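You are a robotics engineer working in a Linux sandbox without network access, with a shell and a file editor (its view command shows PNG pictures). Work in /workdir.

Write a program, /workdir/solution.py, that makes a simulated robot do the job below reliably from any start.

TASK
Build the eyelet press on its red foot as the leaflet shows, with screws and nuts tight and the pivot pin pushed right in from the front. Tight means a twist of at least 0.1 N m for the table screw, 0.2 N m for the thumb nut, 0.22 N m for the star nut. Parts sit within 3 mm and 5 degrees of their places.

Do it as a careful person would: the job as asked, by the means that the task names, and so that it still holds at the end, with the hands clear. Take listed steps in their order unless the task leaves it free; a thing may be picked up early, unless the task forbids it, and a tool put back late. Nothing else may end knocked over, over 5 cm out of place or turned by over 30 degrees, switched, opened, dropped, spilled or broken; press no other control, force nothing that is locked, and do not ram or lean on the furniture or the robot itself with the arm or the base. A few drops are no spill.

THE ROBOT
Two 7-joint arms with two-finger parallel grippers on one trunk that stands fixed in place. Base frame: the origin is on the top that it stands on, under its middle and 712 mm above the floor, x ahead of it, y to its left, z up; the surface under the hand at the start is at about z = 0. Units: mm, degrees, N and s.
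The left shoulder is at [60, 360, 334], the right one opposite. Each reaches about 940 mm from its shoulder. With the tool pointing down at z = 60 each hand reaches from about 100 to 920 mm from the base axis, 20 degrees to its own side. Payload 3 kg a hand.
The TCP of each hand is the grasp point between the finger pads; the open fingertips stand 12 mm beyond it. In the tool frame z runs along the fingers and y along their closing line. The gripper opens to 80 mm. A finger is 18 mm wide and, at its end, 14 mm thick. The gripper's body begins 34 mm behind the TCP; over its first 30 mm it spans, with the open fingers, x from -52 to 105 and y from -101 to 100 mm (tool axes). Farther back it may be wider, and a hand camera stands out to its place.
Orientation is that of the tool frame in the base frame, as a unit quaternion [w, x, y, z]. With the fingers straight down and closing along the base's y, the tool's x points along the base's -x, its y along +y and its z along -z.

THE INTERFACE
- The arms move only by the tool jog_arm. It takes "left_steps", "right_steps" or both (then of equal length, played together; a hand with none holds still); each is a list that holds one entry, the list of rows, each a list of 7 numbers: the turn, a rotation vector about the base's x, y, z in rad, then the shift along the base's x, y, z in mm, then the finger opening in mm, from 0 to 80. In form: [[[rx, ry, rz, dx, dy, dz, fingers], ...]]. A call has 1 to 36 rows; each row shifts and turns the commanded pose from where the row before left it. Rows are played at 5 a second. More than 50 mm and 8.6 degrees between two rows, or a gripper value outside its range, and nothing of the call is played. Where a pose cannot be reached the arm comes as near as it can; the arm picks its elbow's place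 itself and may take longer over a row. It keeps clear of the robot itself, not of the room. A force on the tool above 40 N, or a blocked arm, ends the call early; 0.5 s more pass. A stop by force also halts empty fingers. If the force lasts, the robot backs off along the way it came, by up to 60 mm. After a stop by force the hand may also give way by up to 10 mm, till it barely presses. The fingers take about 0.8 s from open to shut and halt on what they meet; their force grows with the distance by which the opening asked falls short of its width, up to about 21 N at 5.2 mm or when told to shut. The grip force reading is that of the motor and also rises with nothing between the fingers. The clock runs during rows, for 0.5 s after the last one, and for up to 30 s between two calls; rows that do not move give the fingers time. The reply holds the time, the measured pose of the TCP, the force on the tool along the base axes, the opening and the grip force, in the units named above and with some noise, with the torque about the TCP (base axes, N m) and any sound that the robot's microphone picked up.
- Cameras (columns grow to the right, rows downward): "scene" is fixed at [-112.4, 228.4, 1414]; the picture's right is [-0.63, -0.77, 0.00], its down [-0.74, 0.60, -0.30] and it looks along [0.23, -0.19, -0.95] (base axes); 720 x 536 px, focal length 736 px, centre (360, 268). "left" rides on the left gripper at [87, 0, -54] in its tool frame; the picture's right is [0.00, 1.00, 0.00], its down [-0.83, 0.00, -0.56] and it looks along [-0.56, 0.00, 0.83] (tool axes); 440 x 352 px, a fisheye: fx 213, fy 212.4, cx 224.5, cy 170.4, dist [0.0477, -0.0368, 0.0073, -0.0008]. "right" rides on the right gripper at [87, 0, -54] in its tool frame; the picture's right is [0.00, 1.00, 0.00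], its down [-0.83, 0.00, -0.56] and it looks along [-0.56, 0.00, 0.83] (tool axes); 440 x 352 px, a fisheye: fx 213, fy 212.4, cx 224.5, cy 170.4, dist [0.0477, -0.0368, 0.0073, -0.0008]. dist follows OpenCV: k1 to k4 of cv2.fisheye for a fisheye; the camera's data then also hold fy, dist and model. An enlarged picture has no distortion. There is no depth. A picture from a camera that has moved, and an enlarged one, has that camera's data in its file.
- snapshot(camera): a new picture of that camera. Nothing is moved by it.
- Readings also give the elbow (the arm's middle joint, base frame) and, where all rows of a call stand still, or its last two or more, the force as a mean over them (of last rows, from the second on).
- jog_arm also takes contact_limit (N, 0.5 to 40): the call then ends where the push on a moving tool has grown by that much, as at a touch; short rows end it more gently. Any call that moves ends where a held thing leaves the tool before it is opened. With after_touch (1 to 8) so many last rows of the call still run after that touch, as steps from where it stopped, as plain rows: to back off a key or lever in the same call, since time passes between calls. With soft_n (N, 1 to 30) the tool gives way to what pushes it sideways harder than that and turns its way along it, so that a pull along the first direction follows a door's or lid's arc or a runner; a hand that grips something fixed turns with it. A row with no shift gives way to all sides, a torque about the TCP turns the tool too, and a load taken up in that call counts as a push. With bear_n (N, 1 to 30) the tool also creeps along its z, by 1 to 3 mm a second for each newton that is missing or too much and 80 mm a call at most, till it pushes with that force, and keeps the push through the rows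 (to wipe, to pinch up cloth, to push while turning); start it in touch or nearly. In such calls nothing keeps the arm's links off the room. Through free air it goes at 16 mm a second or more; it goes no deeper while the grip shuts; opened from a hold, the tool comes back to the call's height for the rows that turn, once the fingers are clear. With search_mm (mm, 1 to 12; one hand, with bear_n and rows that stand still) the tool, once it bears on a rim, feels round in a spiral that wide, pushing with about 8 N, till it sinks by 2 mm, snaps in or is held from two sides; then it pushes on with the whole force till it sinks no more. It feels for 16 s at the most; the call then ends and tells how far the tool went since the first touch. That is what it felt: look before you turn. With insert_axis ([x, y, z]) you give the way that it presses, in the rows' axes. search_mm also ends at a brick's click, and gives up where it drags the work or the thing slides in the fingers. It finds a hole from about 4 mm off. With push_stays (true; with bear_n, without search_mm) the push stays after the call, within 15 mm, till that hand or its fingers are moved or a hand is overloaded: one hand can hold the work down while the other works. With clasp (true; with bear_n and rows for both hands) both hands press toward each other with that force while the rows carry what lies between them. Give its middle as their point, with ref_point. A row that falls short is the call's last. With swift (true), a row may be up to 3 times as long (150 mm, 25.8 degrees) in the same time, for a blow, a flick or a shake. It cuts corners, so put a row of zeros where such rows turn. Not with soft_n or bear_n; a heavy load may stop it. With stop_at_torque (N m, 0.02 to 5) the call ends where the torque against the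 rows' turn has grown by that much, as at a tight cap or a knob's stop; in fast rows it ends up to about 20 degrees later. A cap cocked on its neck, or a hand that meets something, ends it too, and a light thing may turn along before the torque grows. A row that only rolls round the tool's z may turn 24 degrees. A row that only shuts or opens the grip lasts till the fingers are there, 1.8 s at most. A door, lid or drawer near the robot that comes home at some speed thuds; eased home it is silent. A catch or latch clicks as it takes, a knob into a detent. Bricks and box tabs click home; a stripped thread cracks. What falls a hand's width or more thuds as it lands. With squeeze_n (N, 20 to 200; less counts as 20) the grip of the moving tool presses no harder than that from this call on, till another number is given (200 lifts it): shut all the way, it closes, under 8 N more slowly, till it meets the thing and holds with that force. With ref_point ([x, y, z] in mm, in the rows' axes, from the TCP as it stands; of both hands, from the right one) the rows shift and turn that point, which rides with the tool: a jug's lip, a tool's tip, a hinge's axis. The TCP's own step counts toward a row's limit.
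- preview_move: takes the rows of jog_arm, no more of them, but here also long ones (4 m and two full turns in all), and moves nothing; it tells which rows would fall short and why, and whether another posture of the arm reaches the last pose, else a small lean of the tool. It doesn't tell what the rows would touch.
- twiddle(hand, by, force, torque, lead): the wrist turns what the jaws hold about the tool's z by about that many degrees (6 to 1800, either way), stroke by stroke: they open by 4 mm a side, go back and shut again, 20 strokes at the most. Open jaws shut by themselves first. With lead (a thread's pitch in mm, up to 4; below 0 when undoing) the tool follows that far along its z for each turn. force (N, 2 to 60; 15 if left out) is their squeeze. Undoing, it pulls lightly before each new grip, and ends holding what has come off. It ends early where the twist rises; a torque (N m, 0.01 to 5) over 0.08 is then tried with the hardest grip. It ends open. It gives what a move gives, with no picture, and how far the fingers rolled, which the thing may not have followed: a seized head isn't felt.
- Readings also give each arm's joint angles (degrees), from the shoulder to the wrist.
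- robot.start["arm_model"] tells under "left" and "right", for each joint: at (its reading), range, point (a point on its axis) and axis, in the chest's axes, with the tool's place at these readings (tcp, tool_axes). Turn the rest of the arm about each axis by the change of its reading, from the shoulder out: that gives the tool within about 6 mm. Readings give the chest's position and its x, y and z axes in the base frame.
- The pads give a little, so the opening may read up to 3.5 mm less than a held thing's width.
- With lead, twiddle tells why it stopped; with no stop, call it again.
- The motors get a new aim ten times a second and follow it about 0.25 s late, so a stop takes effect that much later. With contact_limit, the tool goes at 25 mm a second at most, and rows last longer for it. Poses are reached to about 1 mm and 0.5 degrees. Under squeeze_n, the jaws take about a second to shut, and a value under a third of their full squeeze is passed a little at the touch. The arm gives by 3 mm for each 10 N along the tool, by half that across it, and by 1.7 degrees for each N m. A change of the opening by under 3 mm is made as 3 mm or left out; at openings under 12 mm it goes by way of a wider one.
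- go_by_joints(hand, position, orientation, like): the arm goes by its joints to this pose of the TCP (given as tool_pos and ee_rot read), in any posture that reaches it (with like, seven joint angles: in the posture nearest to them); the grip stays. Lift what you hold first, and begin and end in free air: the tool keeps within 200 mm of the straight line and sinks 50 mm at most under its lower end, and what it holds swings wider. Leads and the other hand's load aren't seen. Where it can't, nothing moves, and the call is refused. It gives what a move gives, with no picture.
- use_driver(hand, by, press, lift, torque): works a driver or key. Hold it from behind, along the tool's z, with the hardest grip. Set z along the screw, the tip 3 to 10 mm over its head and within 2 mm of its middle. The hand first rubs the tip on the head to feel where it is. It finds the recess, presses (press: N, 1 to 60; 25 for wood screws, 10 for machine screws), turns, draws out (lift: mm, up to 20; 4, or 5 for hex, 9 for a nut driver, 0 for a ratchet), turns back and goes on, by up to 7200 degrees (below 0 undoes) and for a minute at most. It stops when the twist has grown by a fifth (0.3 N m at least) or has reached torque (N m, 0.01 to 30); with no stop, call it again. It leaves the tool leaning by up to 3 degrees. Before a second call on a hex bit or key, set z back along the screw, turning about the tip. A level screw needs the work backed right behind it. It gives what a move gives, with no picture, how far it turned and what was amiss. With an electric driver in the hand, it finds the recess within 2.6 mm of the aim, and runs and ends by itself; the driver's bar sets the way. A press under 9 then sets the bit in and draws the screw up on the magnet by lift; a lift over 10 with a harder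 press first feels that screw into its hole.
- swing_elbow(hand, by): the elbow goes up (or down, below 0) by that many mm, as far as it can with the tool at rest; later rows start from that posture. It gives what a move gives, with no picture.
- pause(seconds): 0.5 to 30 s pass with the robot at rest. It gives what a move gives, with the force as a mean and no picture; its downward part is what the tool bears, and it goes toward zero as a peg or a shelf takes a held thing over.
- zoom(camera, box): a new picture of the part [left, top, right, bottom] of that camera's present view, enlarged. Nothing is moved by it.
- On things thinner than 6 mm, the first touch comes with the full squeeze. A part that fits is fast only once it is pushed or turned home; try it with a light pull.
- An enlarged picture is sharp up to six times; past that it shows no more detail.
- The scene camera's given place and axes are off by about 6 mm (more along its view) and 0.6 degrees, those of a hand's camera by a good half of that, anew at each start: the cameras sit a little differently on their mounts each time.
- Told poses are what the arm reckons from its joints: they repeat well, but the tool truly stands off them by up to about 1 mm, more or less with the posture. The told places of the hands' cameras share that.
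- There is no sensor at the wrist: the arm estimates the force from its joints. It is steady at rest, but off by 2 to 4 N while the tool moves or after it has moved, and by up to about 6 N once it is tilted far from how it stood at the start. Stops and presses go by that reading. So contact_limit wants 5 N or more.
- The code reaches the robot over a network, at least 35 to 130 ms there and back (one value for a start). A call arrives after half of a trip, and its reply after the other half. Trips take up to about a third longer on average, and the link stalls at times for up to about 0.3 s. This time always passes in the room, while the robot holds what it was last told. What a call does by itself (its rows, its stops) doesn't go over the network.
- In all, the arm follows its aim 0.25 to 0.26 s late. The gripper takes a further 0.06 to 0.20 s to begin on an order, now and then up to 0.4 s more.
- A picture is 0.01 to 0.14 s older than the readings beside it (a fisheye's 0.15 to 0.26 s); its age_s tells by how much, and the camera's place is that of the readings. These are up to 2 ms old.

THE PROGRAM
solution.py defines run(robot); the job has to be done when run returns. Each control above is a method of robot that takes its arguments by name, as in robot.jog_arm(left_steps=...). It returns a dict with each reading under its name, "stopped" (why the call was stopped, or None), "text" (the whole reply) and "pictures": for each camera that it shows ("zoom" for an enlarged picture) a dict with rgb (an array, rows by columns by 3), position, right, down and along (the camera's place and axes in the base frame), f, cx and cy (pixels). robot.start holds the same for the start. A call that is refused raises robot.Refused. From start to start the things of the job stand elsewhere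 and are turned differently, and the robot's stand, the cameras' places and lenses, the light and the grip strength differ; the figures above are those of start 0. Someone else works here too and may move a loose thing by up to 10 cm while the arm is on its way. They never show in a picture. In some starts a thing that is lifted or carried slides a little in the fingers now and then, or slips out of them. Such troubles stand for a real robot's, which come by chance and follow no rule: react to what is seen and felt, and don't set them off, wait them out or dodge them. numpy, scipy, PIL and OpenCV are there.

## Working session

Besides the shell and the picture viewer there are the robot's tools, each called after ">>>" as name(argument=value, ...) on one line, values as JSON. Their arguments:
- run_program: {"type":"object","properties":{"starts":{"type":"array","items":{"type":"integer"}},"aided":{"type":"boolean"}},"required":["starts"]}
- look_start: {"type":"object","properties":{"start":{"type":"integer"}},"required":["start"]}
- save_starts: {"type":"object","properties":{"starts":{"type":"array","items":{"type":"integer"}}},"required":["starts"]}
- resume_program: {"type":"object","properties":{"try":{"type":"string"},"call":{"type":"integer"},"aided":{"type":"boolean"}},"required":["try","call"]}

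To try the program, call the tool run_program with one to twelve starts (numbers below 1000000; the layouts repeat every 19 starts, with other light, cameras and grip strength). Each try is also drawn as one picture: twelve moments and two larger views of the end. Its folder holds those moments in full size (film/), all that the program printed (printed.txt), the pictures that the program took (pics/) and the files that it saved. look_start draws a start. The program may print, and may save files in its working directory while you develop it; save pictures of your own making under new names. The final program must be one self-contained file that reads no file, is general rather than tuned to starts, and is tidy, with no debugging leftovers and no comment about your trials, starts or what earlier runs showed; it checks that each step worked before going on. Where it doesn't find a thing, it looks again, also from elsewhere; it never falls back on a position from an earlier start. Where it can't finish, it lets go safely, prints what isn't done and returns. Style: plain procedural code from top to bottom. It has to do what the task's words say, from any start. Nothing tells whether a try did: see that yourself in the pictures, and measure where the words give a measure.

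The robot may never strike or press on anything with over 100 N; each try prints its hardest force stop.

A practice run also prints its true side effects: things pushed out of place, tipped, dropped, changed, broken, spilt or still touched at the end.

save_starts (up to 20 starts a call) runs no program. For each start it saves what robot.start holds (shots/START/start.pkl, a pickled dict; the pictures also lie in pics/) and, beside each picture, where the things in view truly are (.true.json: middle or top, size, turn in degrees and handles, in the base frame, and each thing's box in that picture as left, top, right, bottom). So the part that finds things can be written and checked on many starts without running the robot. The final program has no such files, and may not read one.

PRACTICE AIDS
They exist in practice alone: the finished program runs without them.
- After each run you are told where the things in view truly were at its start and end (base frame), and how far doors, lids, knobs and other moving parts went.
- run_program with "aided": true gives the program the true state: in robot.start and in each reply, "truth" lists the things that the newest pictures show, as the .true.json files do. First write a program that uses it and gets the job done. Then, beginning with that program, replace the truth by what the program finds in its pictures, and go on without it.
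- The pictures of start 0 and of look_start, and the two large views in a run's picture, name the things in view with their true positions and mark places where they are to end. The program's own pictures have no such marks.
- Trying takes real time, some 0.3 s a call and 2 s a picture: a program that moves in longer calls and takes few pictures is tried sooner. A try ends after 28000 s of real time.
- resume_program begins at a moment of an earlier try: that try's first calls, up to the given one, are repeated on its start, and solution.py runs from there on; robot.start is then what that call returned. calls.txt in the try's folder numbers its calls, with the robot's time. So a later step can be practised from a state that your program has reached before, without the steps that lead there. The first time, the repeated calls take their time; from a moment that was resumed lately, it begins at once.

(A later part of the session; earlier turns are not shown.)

```bash
cd /workdir && cat dev/mod.py dev/parts.py
```

```text
def disc(width, x=0., y=0., sides=36):
    a = np.arange(sides) * 2 * np.pi / sides
    return np.c_[x + width / 2 * np.cos(a), y + width / 2 * np.sin(a)]


def oblong(length, width, x=0., y=0., corner=0., steps=5):
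    outline = []
    for k, (sx, sy) in enumerate([(1, 1), (-1, 1), (-1, -1), (1, -1)]):
        for a in (k + np.linspace(0, 1, steps if corner else 1)) * np.pi / 2:
            outline.append([x + sx * (length / 2 - corner) + corner * np.cos(a),
                            y + sy * (width / 2 - corner) + corner * np.sin(a)])
    return np.array(outline)


def prism(outline, low, high, use='tbs', at=np.eye(4), weight=1., taper=1.):
    """A piece of a model. Its edges in use: t(op), b(ottom), s(ides); h marks a hole's rim or a line."""
    ring = np.asarray(outline, float)
    return dict(lower=np.c_[ring, np.full(len(ring), low)], upper=np.c_[ring * taper, np.full(len(ring), high)],
                use=use, at=at, weight=weight)


def hole(outline, height, at=np.eye(4), weight=2.):
    return prism(outline, height, height, 'th', at, weight)


def lathed(at, *steps):
    """The pieces of a round thing, from its (place along the axis, width, edges in use up to there)."""
    return [prism(disc(a[1]), a[0], b[0], b[2], at, taper=b[1] / a[1]) for a, b in zip(steps, steps[1:])]


def between(a, b, gap):
    """Points from a to b, ends included, no farther apart than the gap."""
    return np.linspace(a, b, 1 + int(np.ceil(np.linalg.norm(b - a, axis=-1).max() / gap)))


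def edges_of(piece):
    """Rows of point, direction, the two faces' normals, whether only an outline shows, and length."""
    lower, upper, use = piece['lower'], piece['upper'], piece['use']
    side = np.roll(lower, -1, 0) - lower
    up = np.array([0, 0, 1.])
    out = unit(np.cross(side, upper - lower))
    gap = np.clip(np.linalg.norm(side, axis=1).sum() / 70, .8, 6)
    rows = []
    for i in range(len(lower)):
        following = (i + 1) % len(lower)
        for mark, a, b, one, two in (('t', upper[i], upper[following], up, up if 'h' in use else out[i]),
                                     ('b', lower[i], lower[following], -up, out[i]),
                                     ('s', lower[i], upper[i], out[i - 1], out[i])):
            length = np.linalg.norm(b - a)
            count = int(np.clip(length / gap, 1, 20 if mark == 's' else 60))
            for s in (np.arange(count) + .5) / count if mark in use else ():
                rows.append([*(a + s * (b - a)), *unit(b - a), *one, *two, mark == 's' and one @ two > .8, length / count])
    return np.array(rows).reshape(-1, 14)


def skin_of(piece, gap):
    """Points all over a piece's surface."""
    lower, upper = piece['lower'], piece['upper']
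    both = np.stack([lower, upper], 1)
    rims = np.concatenate([between(a, b, gap)[:-1] for a, b in zip(both, np.roll(both, -1, 0))])
    stations = [lower.mean(0), rims[:, 0], rims[:, 1], upper.mean(0)]
    points = np.concatenate([between(a, b, gap).reshape(-1, 3) for a, b in zip(stations, stations[1:])])
    points = np.r_[rims[:, 1], rims[:, 0], points]
    return carry(piece['at'], points[np.unique(np.round(points / (.7 * gap)), axis=0, return_index=True)[1]])


def ball_round(points):
    middle = (points.min(0) + points.max(0)) / 2
    return np.r_[middle, np.linalg.norm(points - middle, axis=1).max()]


def build(*pieces, gap=3.):
    """A model: its edges, the planes that bound each solid piece, and its skin. The first piece gives its colour."""
    rows, planes, skin = [], [], []
    for piece in pieces:
        edges, at = edges_of(piece), piece['at']
        rows.append(np.c_[carry(at, edges[:, :3]), (edges[:, 3:12].reshape(-1, 3) @ at[:3, :3].T).reshape(-1, 9),
                          edges[:, 12], edges[:, 13] * piece['weight']])
        if 'h' not in piece['use']:
            normals = np.r_[disc(2, sides=16) @ np.eye(2, 3), [[0, 0, 1], [0, 0, -1]]]
            low, high = ((piece[end] @ normals.T).max(0) for end in ('lower', 'upper'))
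            reach = np.r_[np.minimum(low, high)[:16] - .3, high[16] - .2, low[17] - .2]
            reach[:16] -= .007 * (reach[0] + reach[8]) * (len(piece['lower']) > 30)
            planes.append(np.c_[normals, -reach] @ inv(at))
            skin.append(skin_of(piece, gap))
    rows = np.concatenate(rows)
    return dict(points=rows[:, :3], along=rows[:, 3:6], face1=rows[:, 6:9], face2=rows[:, 9:12], smooth=rows[:, 12] > 0,
                weight=rows[:, 13], planes=np.array(planes), skin=np.concatenate(skin),
                patch=skin[0][::1 + len(skin[0]) // 150], balls=np.array([ball_round(part) for part in skin]))
SIDEWAYS, OTHER_SIDE, LENGTHWAYS = frame(roll=90), frame(roll=-90), frame(tilt=90)
SHEET, CAGE = frame(tilt=-63.2), frame((0, 0, 265), tilt=-90)
CHEEK = [[34.3, 22], [66.3, 22], [66.3, 71], [59.3, 78], [41.3, 78], [34.3, 71]]
STAR = disc(2, sides=48) * (17.25 + 1.93 * np.cos(np.arange(48) * np.pi / 4))[:, None]
MODELS = dict(
    foot=build(prism(oblong(194, 84, 50, 0, 12), 1, 19), prism(oblong(190, 80, 50), 19, 20, ''), hole(disc(10.3), 20),
               *[hole(disc(5.8, x), 20) for x in (-28, 28)],
               *[prism(disc(10.4, x, side * y), 20, 24.3, 't', weight=.3) for x, y in ((-33, 35), (137, 31)) for side in (1, -1)],
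               prism(disc(6.1, 63), 20, 40.4, 's'), prism(oblong(20, 20, 117), 20, 98.5, 'bs', weight=2),
               prism(oblong(16.5, 16.5, 117), 98.5, 101.7, 't'), prism(disc(8, 117), 101.7, 121.2, 's'), gap=4),
    tray=build(prism(oblong(199, 148), 0, 8, 'tb'), prism(oblong(90.7, 32, -50, 52, 4), 8, 17.5, 't'),
               prism(oblong(32, 32, 22.2, 52, 4), 8, 19.8, 't'), hole(disc(10.4, 22.2, 52), 19.8),
               prism(oblong(32, 32, 72.1, 52, 4), 8, 37.5, 't'), prism(oblong(11.7, 23.8, -24), 8, 13, 't'),
               *[prism(oblong(7.3, 6, x, y), 8, 20.5, 't') for x in (61.5, 78) for y in (-36.5, -50.3)], gap=5),
    leaflet=build(prism(oblong(54, 123, 46, -134, 7), -1, 0, 't', SHEET, 2), prism(oblong(297, 420, 148.5), -2, 0, 't', SHEET),
                  *[hole(oblong(88, 80, 141 + 88 * row, 80 * column), 0, SHEET, .5) for row in (0, 1) for column in range(-2, 3)],
                  *[hole(oblong(88, width, 53, y), 0, SHEET, .5) for width, y in ((80, 160), (160, 40), (160, -120))], gap=10),
    fan=build(prism(disc(40, 10, -75), 40, 42, '', CAGE),
              *lathed(CAGE, (-5, 200, ''), (28, 268, '')), prism(disc(268), 28, 38, 't', CAGE, 3),
              *lathed(CAGE, (38, 268, ''), (73, 185, 't'), (81, 90, 't')),
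              prism(disc(100), -110, -5, '', CAGE), prism(disc(205, -10), 0, 22, 't'),
              prism(disc(60, 40), 22, 220, ''), prism(disc(70, -62), 22, 55, ''), gap=12),
    driver=build(*lathed(LENGTHWAYS, (-25, 24.8, ''), (-8, 25.5, 'bs'), (-3, 23, 's'), (0, 16, 'st')),
                 *lathed(LENGTHWAYS, (-103, 18, ''), (-100, 26, 'bs'), (-95, 31, 's'), (-88, 32.5, 'st'), (-58, 32.5, 's'),
                         (-40, 29.5, 's'), (-25, 24.8, 's')),
                 prism(disc(6), 0, 86, 'st', LENGTHWAYS), *lathed(LENGTHWAYS, (86, 5.6, ''), (97, 5.4, 's'), (101, 1.5, 's'))),
    table=build(prism(oblong(80, 54, corner=4.2), 0, 8), hole(disc(10.9), 8), *[hole(disc(6.65, x), 8) for x in (-28, 28)]),
    screw=build(prism(disc(11), 18, 21.3), prism(disc(5.9), 1, 18, 's'), prism(disc(9), 21.3, 22, ''), prism(disc(4), 0, 1, ''), gap=2),
    anvil=build(prism(disc(20), 20.5, 30), prism(disc(9.8), 0, 20.5, 's'), prism(disc(5), 30, 34, 't', weight=.3)),
    guide=build(prism(oblong(36, 48, corner=2), 0, 10), prism(oblong(5, 48, -15.5), 10, 18, 'ts'), hole(disc(6.6, 4), 10)),
    thumb=build(prism(disc(25.8), 6.8, 16), prism(disc(15), 0, 6.8, 'bs'), hole(disc(6.3), 16)),
    tube=build(prism(oblong(32, 32, corner=3.4), 0, 60), hole(oblong(20.9, 20.9), 60)),
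    arm=build(prism(oblong(156, 34, 59, 0, 7.8), 0, 21.6), hole(oblong(20.6, 20.6, 117), 21.6), hole(disc(13), 22),
              prism(disc(30.9, sides=12), 21.6, 24.6, 't'), prism(CHEEK, 6.7, 12.7, at=SIDEWAYS),
              prism(CHEEK, -12.7, -6.7, at=SIDEWAYS), prism(oblong(3, 13.4, 35.8), 22, 56.9, 't'),
              hole(disc(8.8, 50.3, 65), 12.7, SIDEWAYS), hole(disc(8.8, 50.3, -65), 12.7, OTHER_SIDE)),
    spring=build(prism(disc(22.6), 0, 26)),
    collar=build(prism(disc(32), 0, 8), hole(disc(9), 8)),
    ram=build(prism(disc(22), 79.5, 88), prism(disc(11.8), 0, 79.5, 's')),
    star=build(prism(STAR, 5, 16), prism(disc(18), 0, 5, 'bs'), hole(disc(8.5), 16)),
    lever=build(prism(disc(17.6), -130, -76, 'bs', LENGTHWAYS), prism(oblong(64, 11.8, -44), -7, 7, 'tb'),
                prism([[-8, -12], [8, -12], [12, -8], [12, 8], [8, 12], [-8, 12], [-12, 8], [-12, -8]], -5.9, 5.9, at=SIDEWAYS),
                hole(disc(9), 5.9, SIDEWAYS), hole(disc(9), 5.9, OTHER_SIDE)),
    pin=build(prism(disc(19), 0, 12, at=SIDEWAYS), prism(disc(8), -36, 0, 's', SIDEWAYS)),
)
NEUTRAL = (-.05, .03)
COLOURS = dict(leaflet=((-1.3, -.4), (.15, .7), (.02, .3)), fan=((-.7, .2), (-.7, -.15), (-.2, .05)),
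               foot=((-1.3, -.7), (.4, .7), (.15, .35)), arm=((-1.35, -.7), (.35, .65), (.12, .3)),
               tray=((-.9, -.2), (.55, 1.1), (-.25, -.05)), driver=((-.9, -.2), (-.8, -.3), (-.05, .2)),
               table=((-.95, -.4), (0, .18), NEUTRAL), collar=((-.95, -.4), (0, .18), NEUTRAL),
               screw=((-1, -.2), (0, .25), NEUTRAL), ram=((-.9, -.2), (0, .2), NEUTRAL),
               guide=((-.6, .3), (0, .22), NEUTRAL), spring=((-1.3, -.6), (-.55, -.25), (-.03, .08)),
               anvil=((-1.15, -.4), (.6, 1.15), (-.27, -.1)), thumb=((-1.15, -.4), (.6, 1.15), (-.27, -.1)),
               pin=((-.8, -.2), (.9, 1.3), (-.45, -.28)), tube=((-1.6, -.8), (-.08, .1), NEUTRAL),
               star=((-1.6, -.85), (-.08, .1), NEUTRAL), lever=((-1.7, -.95), (-.08, .1), NEUTRAL))
LEVEL, ALL_ROUND = np.eye(4), range(0, 360, 4)
# The poses of things that are the right way up, and the yaws in which they are looked for.
UPRIGHT = dict(foot=[(LEVEL, ALL_ROUND)], tray=[(LEVEL, ALL_ROUND)], leaflet=[(LEVEL, range(-20, 21, 2))],
               fan=[(LEVEL, range(-30, 51, 5))], driver=[(frame((0, 0, 12.3), tilt=3.5), range(0, 360, 3))],
               table=[(LEVEL, range(0, 180, 6))], guide=[(LEVEL, range(0, 360, 9))], tube=[(LEVEL, range(0, 90, 10))],
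               arm=[(LEVEL, ALL_ROUND)], star=[(LEVEL, range(0, 60, 12))], anvil=[(LEVEL, [0]), (frame((0, 0, 8)), [0])],
               lever=[(frame((0, 0, height), tilt=-1.3), ALL_ROUND) for height in (12.3, 20.3)],
               pin=[(frame((0, 0, 9.4), roll=-8.7), range(0, 360, 10))],
               **{name: [(LEVEL, [0])] for name in ('thumb', 'spring', 'collar', 'screw', 'ram')})
# The tilts and rolls in which parts may come to rest when they fall.
FALLEN = dict(screw=[(81.5, 0), (180, 0)], anvil=[(76, 0), (90, 0), (152, 0)], thumb=[(51.5, 0), (90, 0), (180, 0)],
              guide=[(90, 0), (-90, 0), (-14.5, 180), (0, 90), (0, -90)], tube=[(90, 0)], arm=[(0, 92), (0, -92)], spring=[(90, 0)],
              ram=[(86.3, 0), (180, 0)], star=[(90, 0), (180, 0)], lever=[(2, 90)], pin=[(0, 90)])
# These lie on their sides, at a height and a slope that have to be seen.
LYING = ('lever', 'driver')
# The axes of round things.
AXES = dict(driver=0, pin=1, **dict.fromkeys(('screw', 'anvil', 'thumb', 'spring', 'collar', 'ram'), 2))
# The score from which a thing counts as found, where it isn't the usual one.
SURE = dict(leaflet=.28, fan=.28, tray=.28, driver=.27, spring=.33)
```

```bash
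cd /workdir && cat dev/fit.py dev/see.py dev/body.py dev/io.py
```

```text
def project(view, points):
    """Pixels of points that are given in the camera's frame."""
    return points[..., :2] / np.maximum(points[..., 2:], 1.) * view['f'] + view['centre']


def hidden(points, eye, planes):
    """Which points have a solid between them and the eye."""
    if not len(planes) or not len(points):
        return np.zeros(len(points), bool)
    start = planes[..., :3] @ points.T + planes[..., 3:]
    slope = (planes[..., :3] @ eye + planes[..., 3])[..., None] - start
    cut = -start / np.where(np.abs(slope) < 1e-9, 1e-9, slope)
    enter = np.where(slope <= -1e-9, cut, 0).max(1)
    leave = np.where(slope > -1e-9, cut, 1).min(1)
    return (leave > enter).any(0)


def in_sight(model, view, to_camera, blockers=None):
    """Indices of the model's edge samples that the picture shows; blockers are planes in the camera's frame."""
    eye = inv(to_camera)[:3, 3]
    ray = unit(eye - model['points'])
    one, two = dot(ray, model['face1']), dot(ray, model['face2'])
    seen = np.where(model['smooth'], one * two < 0, np.maximum(one, two) > .05)
    points = carry(to_camera, model['points'])
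    pixels = project(view, points)
    seen &= (points[:, 2] > 20) & (pixels > 4).all(1) & (pixels < view['size'] - 4).all(1)
    seen &= np.abs(dot(ray, model['along'])) < .985
    index = np.flatnonzero(seen)
    index = index[~hidden(model['points'][index], eye, model['planes'])]
    if blockers is not None:
        index = index[~hidden(points[index], np.zeros(3), blockers)]
    return index


def edge_profiles(model, view, to_camera, index, reach):
    """Pixels and normals of the samples, and the edge strength along each normal, a pixel a step."""
    pixels = project(view, carry(to_camera, model['points'][index]))
    ahead = project(view, carry(to_camera, model['points'][index] + .1 * model['along'][index]))
    along = unit(ahead - pixels)
    normal = along[:, ::-1] * [1, -1]
    line = pixels[:, None] - .5 + np.arange(-reach - 2, reach + 3)[:, None] * normal[:, None]
    colours = sum(cv2.remap(view['tone'], (line + s * along[:, None]).astype(np.float32), None, cv2.INTER_LINEAR,
                            borderMode=cv2.BORDER_REPLICATE) for s in (-2, 0, 2)) / 3
    return pixels, normal, np.linalg.norm(colours[:, 2:] - colours[:, :-2], axis=2) / view['grain']


def nearest_edges(strength, reach):
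    """For each profile, the offset and the sureness of its likeliest edge."""
    left, mid, right = strength[:, :-2], strength[:, 1:-1], strength[:, 2:]
    offsets = np.arange(-reach, reach + 1)
    sure = np.where((mid >= left) & (mid > right), mid * mid / (mid * mid + 30), 0)
    merit = sure * np.minimum(mid, 60) ** .3 / (1 + (1.5 * offsets / reach) ** 2)
    pick = np.arange(len(mid)), merit.argmax(1)
    shift = .5 * (left[pick] - right[pick]) / np.minimum(left[pick] - 2 * mid[pick] + right[pick], -1e-6)
    return offsets[pick[1]] + np.clip(shift, -.5, .5), sure[pick]


def rough_fit(model, views, placed, spread):
    """Of many unknowns drawn within the spread, those that lay most of the model on edges."""
    best, samples = np.zeros(len(spread)), []
    steps = [placed(.1 * e) for e in np.eye(len(best))]
    for k, (view, to_camera) in enumerate(zip(views, placed(best))):
        index = in_sight(model, view, to_camera, view.get('blockers'))
        if len(index) >= 8:
            index = index[::1 + len(index) // 150]
            pixels, normal, _ = edge_profiles(model, view, to_camera, index, 1)
            slopes = 10 * np.array([project(view, carry(step[k], model['points'][index])) - pixels for step in steps])
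            kinds = np.round(np.arctan2(normal[:, 1], normal[:, 0]) * 8 / np.pi).astype(int) % 8
            samples.append((np.array(list(edge_maps(view, 1).values())), kinds, pixels, slopes, model['weight'][index]))
    for share in (1, .5, .25, .1):
        tries = np.r_[[best], best + share * spread * state['chance'].normal(size=(600, len(best)))]
        merit = -.01 * dot(tries / spread, tries / spread)
        for maps, kinds, pixels, slopes, weight in samples:
            spots = np.clip(pixels + np.tensordot(tries, slopes, 1), 0, np.array(maps.shape[:0:-1]) - 1).astype(int)
            merit += maps[kinds, spots[..., 1], spots[..., 0]] @ weight / weight.sum() / len(samples)
        best = tries[merit.argmax()]
    return best


def fit(model, views, placed, spread, reaches=None):
    """The unknowns that lay the model's edges on the pictures' edges.

    placed(x) gives the model's pose in each view's camera frame; spread is how far each unknown may be from 0.
    Edges are sought within each of the reaches (pixels) in turn, or without them within the whole spread.
    """
    spread = np.array(spread, float)
    x = np.zeros(len(spread)) if reaches else rough_fit(model, views, placed, spread)
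    for reach in reaches or (5, 4, 3, 2, 2):
        matches = []
        for view, to_camera in zip(views, placed(x)):
            index = in_sight(model, view, to_camera, view.get('blockers'))
            if len(index) < 8:
                matches.append((np.zeros((0, 3)), np.zeros((0, 2)), np.zeros(0), np.zeros(0)))
                continue
            pixels, normal, strength = edge_profiles(model, view, to_camera, index, reach)
            offset, sure = nearest_edges(strength, reach)
            weight = model['weight'][index]
            matches.append((model['points'][index], normal, dot(normal, pixels) + offset, sure * weight / weight.mean()))

        def misses(values):
            return np.concatenate([dot(m[1], project(view, carry(to_camera, m[0]))) - m[2]
                                   for m, view, to_camera in zip(matches, views, placed(values))])
        weight = np.concatenate([m[3] for m in matches])
        miss = misses(x)
        slopes = np.array([(misses(x + 1e-3 * e) - miss) * 1e3 for e in np.eye(len(x))]).T
        step = np.zeros(len(x))
        for scale in np.maximum(reach * np.array([.6, .4, .3, .2, .2]), .7):
            w = weight / (1 + ((miss + slopes @ step) / scale) ** 2) ** 2 / (9 + scale ** 2)
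            step = -np.linalg.solve(slopes.T @ (slopes * w[:, None]) + np.diag(spread ** -2),
                                    slopes.T @ (w * miss) + x / spread ** 2)
        x = x + step
    return x
def camera_pose(picture):
    pose = frame(picture['position'])
    pose[:3, :3] = Rotation.from_matrix(np.array([picture[k] for k in ('right', 'down', 'along')]).T).as_matrix()
    return pose


def make_view(camera, picture):
    """A picture with what the searches and fits need of it."""
    tone = cv2.GaussianBlur(np.log(picture['rgb'].astype(np.float32) + 25), (0, 0), .9)
    pixels = tone[::4, ::4].reshape(-1, 3)
    light = pixels.sum(1)
    white = np.median(pixels[(light >= np.quantile(light, .6)) & (light <= np.quantile(light, .95))], axis=0)
    state['whites'][camera].append(white)
    usual = np.median(state['whites'][camera][:30], axis=0)
    white = white if np.ptp(white - usual) < .12 else usual
    grain = np.quantile(np.linalg.norm(tone[::3, 2:] - tone[::3, :-2], axis=2), .35)
    return dict(camera=camera, told=camera_pose(picture), f=picture['f'], centre=np.array([picture['cx'], picture['cy']]), tone=tone,
                size=np.array(tone.shape[1::-1]), white=white, grain=max(.003, float(grain)))


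def eye_of(view):
    return view['told'] @ state['mount'][view['camera']]


def colours_of(view, pixels=None):
    """Lightness, warmth and redness against the picture's white."""
    tone = view['tone'] if pixels is None else view['tone'][pixels[:, 1], pixels[:, 0]]
    return (tone - view['white']) @ np.float32([[1 / 3, 1, .5], [1 / 3, 0, -1], [1 / 3, -1, .5]])


def colour_match(name, colours):
    low, high = np.float32(COLOURS[kind(name)]).T
    off = np.maximum(np.maximum(low - colours, colours - high), 0) / np.float32([.25, .12, .1])
    return np.exp(-.5 * dot(off, off))


def edge_maps(view, spread):
    """How clearly each pixel lies near an edge that runs in each of eight directions."""
    dx, dy = (cv2.Sobel(view['tone'], cv2.CV_32F, *order) / (4 * view['grain']) for order in ((1, 0), (0, 1)))
    xx, yy, xy = dot(dx, dx), dot(dy, dy), dot(dx, dy)
    power = xx + yy
    ridge = power / (power + 60) * (power > .6 * cv2.dilate(power, np.ones((5, 5))))
    double = np.arctan2(2 * xy, xx - yy)
    disk = cv2.getStructuringElement(cv2.MORPH_ELLIPSE, (2 * spread + 1,) * 2)
    maps = [cv2.dilate(ridge * np.clip(2.5 * np.cos(double - np.float32(k * np.pi / 4)) - 1.3, 0, 1), disk) for k in range(8)]
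    return {kind: m - .7 * cv2.blur(m, (12 * spread + 1,) * 2) for kind, m in enumerate(maps)}


def unbounded(view):
    return dict(view, size=view['size'] + 4000, centre=view['centre'] + 2000)


def suggest(view, half, wanted, step):
    """For each (name, resting pose, yaws), the likeliest poses within a square of the top round the view's aim."""
    eye, centre, reach, count = eye_of(view), view['aim'] * [1, 1, 0], 75, int(half / step)
    to_camera, size = inv(eye), 2 * count + 1
    maps = edge_maps(view, int(max(1, round(.75 * step * view['f'] / carry(to_camera, centre)[2]))))
    lens = np.array([[view['f'], 0, view['centre'][0] - .5], [0, view['f'], view['centre'][1] - .5], [0, 0, 1]])
    corner, colours, layers, found = centre - np.array([1, 1, 0]) * (count + reach) * step, colours_of(view), {}, []

    def tally(kinds, points):
        levels = np.round(points[:, 2] / (5 * step)) * 5 * step
        points = points + (points - eye[:3, 3]) * ((levels - points[:, 2]) / (points[:, 2] - eye[2, 3]))[:, None]
        offsets = np.clip(np.round((points - centre)[:, :2] / step).astype(int) + reach, 0, 2 * reach)
        total = np.zeros((size, size), np.float32)
        for kind, level, (i, j) in zip(kinds, levels.tolist(), offsets.tolist()):
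            if (kind, level) not in layers:
                warp = lens @ (to_camera @ np.array([[step, 0, 0, 0], [0, step, 0, 0], [*corner[:2], level, 1]]).T)[:3]
                layers[kind, level] = cv2.warpPerspective(maps[kind], warp, (size + 2 * reach,) * 2,
                                                          flags=cv2.WARP_INVERSE_MAP | cv2.INTER_LINEAR)
            total += layers[kind, level][j:j + size, i:i + size]
        return total / len(points)
    for name, rest, yaws in wanted:
        model = model_of(name)
        maps[name] = cv2.blur(colour_match(name, colours), (3, 3))
        centred = frame(-ball_round(carry(rest, model['skin']))[:3] * [1, 1, 0]) @ rest
        probes = model['patch'][np.linspace(0, len(model['patch']) - 1, 10).astype(int)]
        best, best_yaw = np.zeros((2, size, size), np.float32)
        for yaw in yaws:
            pose = frame(centre, yaw) @ centred
            tint = np.minimum(1, 1.5 * tally([name] * 10, carry(pose, probes)))
            if tint.max() < .7:
                continue
            index = in_sight(model, unbounded(view), to_camera @ pose)
            if len(index) < 12:
                continue
            total = np.cumsum(model['weight'][index])
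            index = index[np.searchsorted(total, (np.arange(72) + .5) / 72 * total[-1])]
            points = model['points'][index]
            along = np.subtract(*project(view, carry(to_camera @ pose, [points + model['along'][index], points])))
            kinds = np.round(np.arctan2(-along[:, 0], along[:, 1]) * 8 / np.pi).astype(int) % 8
            votes = tint * tally(kinds.tolist(), carry(pose, points))
            best_yaw[votes > best] = yaw
            best = np.maximum(best, votes)
        peaks = np.argwhere((best == cv2.dilate(best, np.ones((11, 11)))) & (best > max(.14, .75 * best.max())))
        for j, i in sorted(peaks, key=lambda peak: -best[tuple(peak)])[:3]:
            found.append((best[j, i], name, frame(centre + (np.array([i, j, count]) - count) * step, best_yaw[j, i]) @ centred))
    return found


def evidence(name, pose, view, colour_share):
    """How well a picture bears out the thing at this pose, from 0 to 1, and the share of it that is in sight."""
    model, to_camera = model_of(name), inv(eye_of(view)) @ pose
    index = in_sight(model, view, to_camera, view['blockers'])
    patch = carry(to_camera, model['patch'])
    pixels = project(view, patch[~hidden(patch, np.zeros(3), view['blockers'])]).astype(int)
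    pixels = pixels[(pixels >= 0).all(1) & (pixels < view['size']).all(1)]
    if len(index) < 12 or len(pixels) < 12:
        return 0., 0.
    weight = model['weight'][index]
    _, normal, strength = edge_profiles(model, view, to_camera, index, 8)
    peaks = np.where(strength > .8 * cv2.dilate(strength, np.ones((1, 5))), strength ** 2 / (strength ** 2 + 30), 0)
    hits = cv2.dilate(peaks, np.ones((1, 3)))
    support = hits[:, 9] - .5 * hits[:, [1, 3, 15, 17]].mean(1)
    overall = weight @ support / weight.sum()
    facing = weight * (disc(2, sides=8)[:4] @ normal.T) ** 8 / weight.sum()
    weakest = ((facing @ support + .02 * overall) / (facing.sum(1) + .02)).min()
    colour = np.median(colours_of(view, pixels), axis=0)
    share = weight.sum() / model['weight'][in_sight(model, unbounded(view), to_camera)].sum()
    return max(0., overall + weakest) / 2 * (1 - colour_share * (1 - colour_match(name, colour)) if colour_share else 1), share
def hand_boxes(opening):
    """The left half of a hand as boxes (low and high corners) in the tool frame: three of a finger, then the rest."""
    y = opening / 2
    return np.array([[[-10, y, -8], [10, y + 14, 12]], [[-10.5, y, -18], [10.5, y + 21, -8]],
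                     [[-10.5, y, -34], [10.5, y + 27, -18]], [[-21, -102, -100], [21, 102, -33.3]],
                     [[-52, -17, -80], [-20, 17, -44]], [[20, -7, -100], [64, 7, -76]], [[64, -7, -95], [78, 7, -69]],
                     [[75, -15, -85], [107, 15, -47]], [[-44, -44, -160], [44, 44, -100]]])


def hand_balls(opening):
    y = opening / 2
    return np.array([*[[0, side * (y + 8), 2, 15] for side in (1, -1)], *[[0, side * (y + 13), -20, 20] for side in (1, -1)],
                     *[[0, place, height, 29] for place in (-82, -50, -17, 17, 50, 82) for height in (-53, -82)],
                     [-36, 0, -62, 28], [50, 0, -86, 20], [91, 0, -66, 28], [0, 0, -125, 52]])


def carry_balls(poses, balls):
    placed = np.tile(np.asarray(balls, float), (len(poses), 1, 1))
    placed[..., :3] = placed[..., :3] @ poses[:, :3, :3].transpose(0, 2, 1) + poses[:, None, :3, 3]
    return placed


def arm_balls(hand, joints):
    """Tool poses, and balls (x, y, z, radius) that cover the links from the shoulder to the wrist."""
    poses, s = forward(hand, joints)
    shoulder, z = SHOULDER[hand] + 0 * s['top'], poses[:, :3, 2]
    balls = [(shoulder + way * s['axis2'], 82) for way in (-68, 0, 68)]
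    balls += [(shoulder + way * s['upper'], 64) for way in (70, 140, 210, 270)]
    balls += [(s['elbow'] + way * s['axis4'], 64) for way in (-52, 0, 52)]
    balls += [(s['root'] + way * s['fore'] + aside * MIRROR[hand][0] * s['axis6'], radius) for way, aside, radius in
              ((60, 0, 64), (125, 5, 62), (190, 35, 56), (255, 66, 46), (320, 76, 46), (384, 76, 56), (384, 0, 58))]
    balls += [(s['knuckle'] + way * z, 54) for way in (-35, 10, 55)]
    return poses, np.stack([np.c_[centre, np.full(len(z), radius)] for centre, radius in balls], 1)


COLUMNS = np.array([[60 + x, side * 360, z, radius] for side in (1, -1) for x, z, radius in
                    ((0, 30, 80), (-70, 45, 94), (0, 110, 68), (0, 180, 66), (0, 250, 68))])
STAND = np.array([*[[19 - .222 * z, 0, z, 28] for z in range(130, 800, 30)], *[[-130, y, 860, 90] for y in (-50, 50)],
                  [0, 0, 8, 46], [0, 0, 55, 36], *[[x, 0, 100, 36] for x in (-100, -65, -30, 5)], *COLUMNS])
# The robot keeps its hands some way off the arms' columns and the mast's clamp.
BERTHS = np.r_[COLUMNS + [0, 0, 0, 22], [[40, 0, 100, 26]]]


def robot_balls(hand, joints, carried, margin=0):
    poses, links = arm_balls(hand, joints)
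    return np.r_[links[0] + [0, 0, 0, margin], carry_balls(poses, carried)[0]]
FLIP = np.diag([-1., 1, -1, 1])
STILL = [0.] * 6


def ask(control, **arguments):
    reply = getattr(state['robot'], control)(**arguments)
    state['reading'].update(reply)
    return reply


def read(hand, what):
    return np.array(state['reading'][f'{hand}_{what}'], float)


def tool(hand):
    pose = np.eye(4)
    pose[:3, :3] = Rotation.from_quat(np.roll(read(hand, 'ee_rot'), -1)).as_matrix()
    pose[:3, 3] = read(hand, 'tool_pos')
    return pose


def raised(pose, height):
    return frame((0, 0, height)) @ pose


def difference(pose, target):
    """The turn (rad) and shift from one pose to another, as in a row."""
    return np.r_[Rotation.from_matrix(target[:3, :3] @ pose[:3, :3].T).as_rotvec(), target[:3, 3] - pose[:3, 3]]


def jog(hand, rows, **options):
    """Plays rows; those without an opening keep the last one. Gives the reason of a stop, if any."""
    full = []
    for row in rows:
        state['opening'][hand] = row[6] if len(row) > 6 else state['opening'][hand]
        full.append([float(value) for value in (*row[:6], state['opening'][hand])])
    for first in range(0, len(full), 36):
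        stopped = ask('jog_arm', **{hand + '_steps': [full[first:first + 36]]}, **options)['stopped']
        if stopped:
            return stopped
    return None


def glide(hand, target, step=25., rest=0, **options):
    """Moves the tool along a straight line."""
    change = difference(tool(hand), target)
    count = int(np.ceil(max(np.linalg.norm(change[3:]) / step, np.linalg.norm(change[:3]) / .12, 1)))
    return jog(hand, [change / count] * count + [STILL] * rest, **options)


def line_up(hand, target, within=.25):
    """Corrects the tool's pose in free air till it is at the target."""
    for _ in range(6):
        miss = difference(tool(hand), target)
        if np.linalg.norm(miss[3:] * [1, 1, .5]) < within and np.linalg.norm(miss[:3]) < .004:
            return
        if glide(hand, target, 4, rest=2, contact_limit=8):
            raise Trouble('the hand met something while lining up')


def set_fingers(hand, opening):
    if opening != state['opening'][hand]:
        jog(hand, [[*STILL, opening]] * 3)
```

```bash
cd /workdir && cat dev/plan.py dev/find.py
```

```text
BACK_WALL, SIDE_WALL_FROM_FAN, LEAST_SIDE_ROOM = 695., 440., 590.
ARM_MARGIN = 25.
# How much wider than a thing the fingers open.
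PLAY = 12.


def kind(name):
    return name.rstrip('12')


def model_of(name):
    return MODELS[kind(name)]


def without(things, *names):
    return {name: pose for name, pose in things.items() if name not in names}


def points_of(things):
    return np.concatenate([np.zeros((0, 3))] + [carry(pose, model_of(name)['skin']) for name, pose in things.items()])


def thinned(points, gap):
    return points[np.unique(np.round(points / gap) @ [1, 1e3, 1e6], return_index=True)[1]]


def surroundings(things, others, floor=0.):
    """What an arm keeps clear of: things, walls, a level below it, the stand and the given balls of the other arm."""
    side = state['things']['fan'][1, 3] + SIDE_WALL_FROM_FAN if 'fan' in state['things'] else LEAST_SIDE_ROOM
    points = points_of(things)
    return dict(points=points, tree=cKDTree(np.r_[thinned(points, 6), [[0, 0, -1e3]]], leafsize=32), side=side,
                floor=floor, others=np.r_[STAND, BERTHS, others])


def other_arm(hand):
    return robot_balls(OTHER[hand], read(OTHER[hand], 'joint angles'), carried_balls(OTHER[hand]), ARM_MARGIN)


def ball_gaps(these, those):
    """Least gap between each row's balls and the others."""
    squares = (dot(these[..., :3], these[..., :3])[..., None] + dot(those[..., :3], those[..., :3])[..., None, :]
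               - 2 * these[..., :3] @ np.swapaxes(those[..., :3], -1, -2))
    return (np.sqrt(np.maximum(squares, 0)) - these[..., 3:] - those[..., None, :, 3]).min((-1, -2))


def room_gaps(balls, around):
    x, y, z, radius = np.moveaxis(balls, -1, 0)
    nearest = around['tree'].query(balls[..., :3], distance_upper_bound=105)[0]
    return (np.min([nearest, BACK_WALL - x, around['side'] - y, z - around['floor']], axis=0) - radius).min(-1)


def clearance(hand, joints, around, carried=None):
    """The free space round the arm in each posture; the hand and its load count if their balls are given."""
    poses, links = arm_balls(hand, joints)
    grip = carry_balls(poses, hand_balls(60) if carried is None else carried)
    outer = np.concatenate([links[:, 7:], grip], 1)
    counted = links[:, 7:] if carried is None else outer
    return np.min([room_gaps(counted, around), ball_gaps(counted, around['others']),
                   ball_gaps(outer[:, 9:], links[:, :6]), np.full(len(poses), 40)], axis=0)


def load_balls(name, hold):
    points = thinned(carry(hold, model_of(name)['skin']), 12)
    return np.c_[points, np.full(len(points), 8)]


def carried_balls(hand):
    balls = hand_balls(float(read(hand, 'width')))
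    return np.r_[balls, load_balls(*state['held'][hand])] if hand in state['held'] else balls


def box_gap(pose, opening, points, radii=0.):
    """The free space between the hand and points or balls, up to 15."""
    local, radii, gap = (points - pose[:3, 3]) @ pose[:3, :3], radii + np.zeros(len(points)), 15.
    near = (np.abs(local - [25, 0, -70]) - radii[:, None] < [100, 120, 105]).all(1)
    local, radii = local[near], radii[near]
    local[:, 1] = np.abs(local[:, 1])
    for low, high in hand_boxes(opening) if len(local) else ():
        outside = np.maximum(np.maximum(low - local, local - high), 0)
        gap = min(gap, (np.sqrt(dot(outside, outside)) - radii).min())
    return gap


def hand_heights(pose, opening):
    """The height of each of the hand's boxes over the top."""
    return pose[2, 3] + (hand_boxes(opening) * [pose[2, 0], -abs(pose[2, 1]), pose[2, 2]]).min(1).sum(1)


def hand_gap(pose, opening, balls):
    """The free space between the hand and the balls or the top; what lies under the fingertips doesn't count."""
    heights = hand_heights(pose, opening)
    if heights.min() < .5:
        return 0.
    balls = balls[balls[:, 2] + balls[:, 3] > min(heights[0] - .5, heights[1:].min() - 6)]
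    return min(heights[3:].min(), box_gap(pose, opening, balls[:, :3], balls[:, 3]))


def hands_gap(*grips):
    """The free space between two hands, each given by its pose and its width, while either comes or goes open."""
    grid, gap = np.array(list(product(*[np.linspace(0, 1, count) for count in (5, 13, 5)]))), 15.
    for ((pose, width), (other, wide)), back in product((grips, grips[::-1]), (0, 20, 50)):
        points = np.concatenate([low + grid * (high - low) for low, high in hand_boxes(wide)])
        gap = gap and min(gap, box_gap(pose @ frame((0, 0, -back)), width + PLAY, carry(other, np.r_[points, points * [1, -1, 1]])))
    return gap


def awkwardness(hand, joints):
    level = np.abs(forward(hand, joints)[1]['axis4'][:, 2])
    return 12 * level ** 2 + (joints[:, 2] / 60) ** 2 + (np.maximum(0, 22 - joint_room(joints)) / 6) ** 2


def posture_for(hand, poses, around, carried=None, near=None):
    """The cost and the joint angles (at the first pose) of the best posture that follows the poses freely."""
    chain = inverse(hand, poses[0])
    if not len(chain):
        return np.inf, None
    cost = awkwardness(hand, chain) + (0 if near is None else np.abs(chain - near).max(1) / 60)
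    keep = np.argsort(cost)[:24:2]
    first = chain = chain[keep]
    cost, gap = cost[keep], clearance(hand, first, around, carried)
    worst = np.zeros(len(first))
    for pose in poses[1:]:
        options = inverse(hand, pose)
        if not len(options):
            return np.inf, None
        jumps = np.linalg.norm(chain[:, None] - options, axis=2)
        chain = options[jumps.argmin(1)]
        worst = np.maximum(worst, awkwardness(hand, chain) + np.maximum(0, jumps.min(1) - 50) / 5)
        gap = np.minimum(gap, clearance(hand, chain, around))
    cost = np.where(gap > 2, cost + worst + ((40 - gap) / 12) ** 2 + 4 * np.maximum(0, 12 - gap), np.inf)
    return cost.min(), first[cost.argmin()]


def route(hand, goal, around):
    """Postures from the present one to the goal with free straight ways between them."""
    start, carried, chance = read(hand, 'joint angles'), carried_balls(hand), state['chance']
    ends = clearance(hand, np.array([start, goal]), around, carried)
    nodes = np.array([start, goal])
    for spread in (0, 10, 20, 35, 50):
        extra = start + chance.uniform(-.1, 1.1, (8 * spread, 1)).clip(0, 1) * (goal - start)
        extra = extra + spread * (chance.normal(size=extra.shape) * [1, .6, .6, .8, .6, .8, 1] - [0, .5, 0, .3, 0, 0, 0])
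        extra = extra[joint_room(extra) > 6]
        if len(extra):
            nodes = np.r_[nodes[:2], extra[clearance(hand, extra, around, carried) > 32]]
        lengths = np.linalg.norm((nodes[:, None] - nodes) * [1, 1, 1, 1, .5, .5, .3], axis=2) + 15
        free = set()
        for _ in range(120):
            before = dijkstra(lengths, indices=1, return_predecessors=True)[1]
            if before[0] < 0:
                break
            order = [0]
            while order[-1] != 1:
                order.append(before[order[-1]])
            for a, b in zip(order, order[1:]):
                if (a, b) not in free:
                    way = between(nodes[a], nodes[b], 4)
                    need = np.min([np.full(len(way), 22), *[gap - 3 + .3 * np.linalg.norm(way - end, axis=1)
                                                           for gap, end in zip(ends, (start, goal))]], axis=0)
                    if (clearance(hand, way, around, carried) < need).any():
                        lengths[a, b] = lengths[b, a] = 0
                        break
                    free.add((a, b))
            else:
                return nodes[order[1:]]
    raise Blocked(f'no free way for the {hand} arm')


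def go_by_joints(hand, start, end, halvings=2):
    """One straight stretch between postures. If it is refused, its halves are tried, and at last rows along it."""
    poses = forward(hand, between(start, end, 2))[0]
    try:
        stopped = ask('go_by_joints', hand=hand, position=poses[-1][:3, 3].tolist(), like=end.tolist(),
                      orientation=np.roll(Rotation.from_matrix(poses[-1][:3, :3]).as_quat(), 1).tolist())['stopped']
    except state['robot'].Refused:
        sunk = forward(hand, start)[1]['elbow'][0, 2] - read(hand, 'elbow')[2]
        if sunk > 20:
            ask('swing_elbow', hand=hand, by=float(sunk))
        if halvings:
            go_by_joints(hand, start, (start + end) / 2, halvings - 1)
            return go_by_joints(hand, (start + end) / 2, end, halvings - 1)
        stopped = any(glide(hand, pose, 5, contact_limit=15) for pose in poses[::-4][::-1])
    if stopped or not alike(tool(hand), poses[-1], 15, 6):
        raise Blocked(f'the {hand} arm was stopped on its way')


def travel(hand, goal, floor=100.):
    """Takes the arm through free air to a posture."""
    state['plans'].pop(hand, None)
    floor = min(floor, (carry_balls(tool(hand)[None], carried_balls(hand))[0] @ [0, 0, 1, -1]).min() - 12)
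    for stop in route(hand, goal, surroundings(state['things'], other_arm(hand), floor)):
        start = read(hand, 'joint angles')
        if np.abs(stop - start).max() > 1:
            postures = np.linspace(start, stop, 1 + int(np.ceil((np.abs(stop - start) / [45, 45, 50, 50, 70, 70, 150]).max())))
            for a, b in zip(postures, postures[1:]):
                go_by_joints(hand, a, b)


def rests(hand):
    """Postures in which an arm waits, high and folded."""
    around = surroundings(state['things'], np.zeros((0, 4)))
    options = np.array([[-turn, -30, 0, 115, 0, 95, 0] for turn in (45, 80, 0, -30)], float)
    return options[clearance(hand, options, around, hand_balls(80)) > 30]
CORNERS = unit(np.array([[x, y, z] for x in (-1, 0, 1) for y in (-1, 0, 1) for z in (-1, 0, 1) if 0 < x * x + y * y + z * z < 3.]))


def robot_solids(camera):
    """The planes and bounding balls of the robot's parts, as things that hide."""
    balls = np.concatenate([STAND, *[arm_balls(hand, read(hand, 'joint angles'))[1][0, :17 if hand == camera else None] for hand in HANDS]])
    planes = np.dstack([np.tile(CORNERS, (len(balls), 1, 1)), -balls[:, :3] @ CORNERS.T - balls[:, 3:]])
    for hand in HANDS:
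        boxes = hand_boxes(float(read(hand, 'width')))
        for low, high in np.r_[boxes[:4 if hand == camera else None], boxes[:3] * [1, -1, 1]]:
            middle, half = (low + high) / 2, np.abs(high - low) / 2 + .7
            planes = np.r_[planes, [np.c_[CORNERS, -CORNERS @ middle - np.abs(CORNERS) @ half] @ inv(tool(hand))]]
            balls = np.r_[balls, [[*carry(tool(hand), middle), np.linalg.norm(half)]]]
    return planes, balls


def look(camera, point, radius):
    """An enlarged picture of a point's surroundings, or None if the camera doesn't have it in view."""
    lens = state['lens'][camera]
    local = carry(inv((tool(camera) if camera in HANDS else np.eye(4)) @ lens['place'] @ state['mount'][camera]), point)
    off = np.arctan2(np.hypot(*local[:2]), local[2])
    if off > 1.2:
        return None
    if lens.get('model') == 'fisheye':
        bent, distance = off * (1 + np.dot(lens['dist'], off ** np.arange(2, 9, 2))), np.linalg.norm(local)
    else:
        bent, distance = np.tan(off), local[2]
    pixel = lens['f'] * bent * unit(local[:2]) + [lens['cx'], lens['cy']]
    size, half = np.array(lens['rgb'].shape[1::-1]), lens['f'] * min(.8, radius / distance)
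    if (pixel < 8 - .5 * half).any() or (pixel > size - 8 + .5 * half).any():
        return None
    box = np.r_[np.maximum(pixel - half, 0), np.minimum(pixel + half, size)]
    try:
        view = make_view(camera, ask('zoom', camera=camera, box=box.tolist())['pictures']['zoom'])
    except state['robot'].Refused:
        return None
    return dict(view, aim=np.array(point, float), robot=robot_solids(camera))


def all_things():
    return {**state['things'], **{name: tool(hand) @ hold for hand, (name, hold) in state['held'].items()}}


def screened(view, name, pose, things):
    """The view, with the solids that may hide this thing in it."""
    planes, balls = ([part] for part in view['robot'])
    for other, place in things.items():
        if other != name:
            planes.append(model_of(other)['planes'] @ inv(place))
            balls.append(carry_balls(place[None], model_of(other)['balls'])[0])
    planes, balls, eye = np.concatenate(planes), np.concatenate(balls), eye_of(view)
    own = ball_round(carry(pose, model_of(name)['skin']))
    sight, offsets = own[:3] - eye[:3, 3], balls[:, :3] - eye[:3, 3]
    share = np.clip(offsets @ sight / (sight @ sight), 0, 1)
    near = np.linalg.norm(offsets - share[:, None] * sight, axis=1) < balls[:, 3] + share * own[3]
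    near &= (balls[:, 2] < 700) | (np.linalg.norm(offsets, axis=1) > balls[:, 3] + 70)
    return dict(view, blockers=planes[near] @ eye)


def settle(name, pose, views, spread, reaches=None, slack=0., things=None, about=None):
    """Fits a thing's pose to the views; gives it with its score and how much of the thing was in sight.

    The spread is (sideways, height, tilt, yaw), or six numbers in the frame about; slack is that of each camera place.
    """
    views = [screened(view, name, pose, all_things() if things is None else things) for view in views]
    middle = frame(ball_round(carry(pose, model_of(name)['skin']))[:3]) if about is None else about
    spread = np.array(spread)[[0, 0, 1, 2, 2, 3]] if about is None else spread
    stops = np.unique([np.round(view['told'][:3, 3]) for view in views], axis=0, return_inverse=True)[1].ravel()
    cameras = [inv(eye_of(view)) for view in views]

    def places(x):
        moved = middle @ nudge(x[:6]) @ inv(middle) @ pose
        return moved, [nudge([*x[6 + 3 * stop:9 + 3 * stop], 0, 0, 0]) @ moved for stop in stops]
    x = fit(model_of(name), views, lambda x: [camera @ place for camera, place in zip(cameras, places(x)[1])],
            np.r_[spread, np.full(3 * stops.max() + 3, slack + .01)], reaches)
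    moved, seen = places(x)
    colour_share = 0 if about is not None else .3 if things is None else 1
    score, share = np.array([evidence(name, place, view, colour_share) for place, view in zip(seen, views)]).T
    weight = np.where(share > .2, share ** 2, 0)
    return moved, score @ weight / (weight.sum() + .05), weight.sum()


def best_views(pose, views, name):
    """From each camera place, the picture that has the thing nearest its middle."""
    middle, chosen = ball_round(carry(pose, model_of(name)['skin']))[:3], {}
    for view in sorted(views, key=lambda view: -np.linalg.norm(view['aim'] - middle)):
        pixel = project(view, carry(inv(eye_of(view)), middle))
        if (pixel > 0).all() and (pixel < view['size']).all():
            chosen[tuple(np.round(view['told'][:3, 3]))] = view
    return list(chosen.values())


def overlap(name, pose, things):
    """Whether the thing would lie inside one of the others."""
    for other, place in things.items():
        for a, b, relative in ((name, other, inv(place) @ pose), (other, name, inv(pose) @ place)):
            planes = model_of(b)['planes']
            inside = ((planes[..., :3] @ carry(relative, model_of(a)['patch']).T + planes[..., 3:]).max(1) < 1).any(0)
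            if other not in (name, 'tray') and inside.mean() > .4:
                return True
    return False


def candidates(wanted, views, half, step=2., slack=1.5, count=4):
    """Rows of score, name and pose for the likeliest few of each wanted (name, resting pose, yaws); the best first."""
    guesses = sorted([(*guess, view) for view in views for guess in suggest(view, half, wanted, step)], key=lambda g: -g[0])
    names = list(dict.fromkeys(row[0] for row in wanted))
    known, rated = without(all_things(), *names), []
    for name in names:
        spread, checked, tried = (2 * step, 4, 2 if name in LYING else .01, 4), [], []
        for _, _, pose, view in [guess for guess in guesses if guess[1] == name][:10 * count]:
            if pose[0, 3] < BACK_WALL and not overlap(name, pose, known):
                pose, score, sight = settle(name, pose, [view], (step, .1, .01, 3), (5, 3), 0, known)
                checked.append((score * min(1, 2 * sight), pose))
        for _, pose in sorted(checked, key=lambda entry: -entry[0]):
            seen = best_views(pose, views, name)
            if seen and len(tried) < count and not any(alike(pose, other, 12, 20) for other in tried):
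                tried.append(pose)
                pose, score, sight = settle(name, pose, seen, spread, (10, 6, 4, 2), slack, known)
                rated.append((score * (.9 + .1 * min(sight, 2)), name, pose))
    return sorted(rated, key=lambda entry: -entry[0])


def find(names, views, half, step=2., slack=1.5):
    """Searches the views for the named things, standing upright, and notes those that it finds. Gives the names of the others."""
    missing = list(names)
    for score, name, pose in candidates([(name, *row) for name in names for row in UPRIGHT[name]], views, half, step, slack) if names else ():
        if name in missing and score > SURE.get(name, .4) and not overlap(name, pose, without(all_things(), *missing)):
            state['things'][name] = pose
            missing.remove(name)
    return missing


def alike(pose, other, distance, angle):
    change = difference(pose, other)
    return np.linalg.norm(change[3:]) < distance and np.degrees(np.linalg.norm(change[:3])) < angle
```

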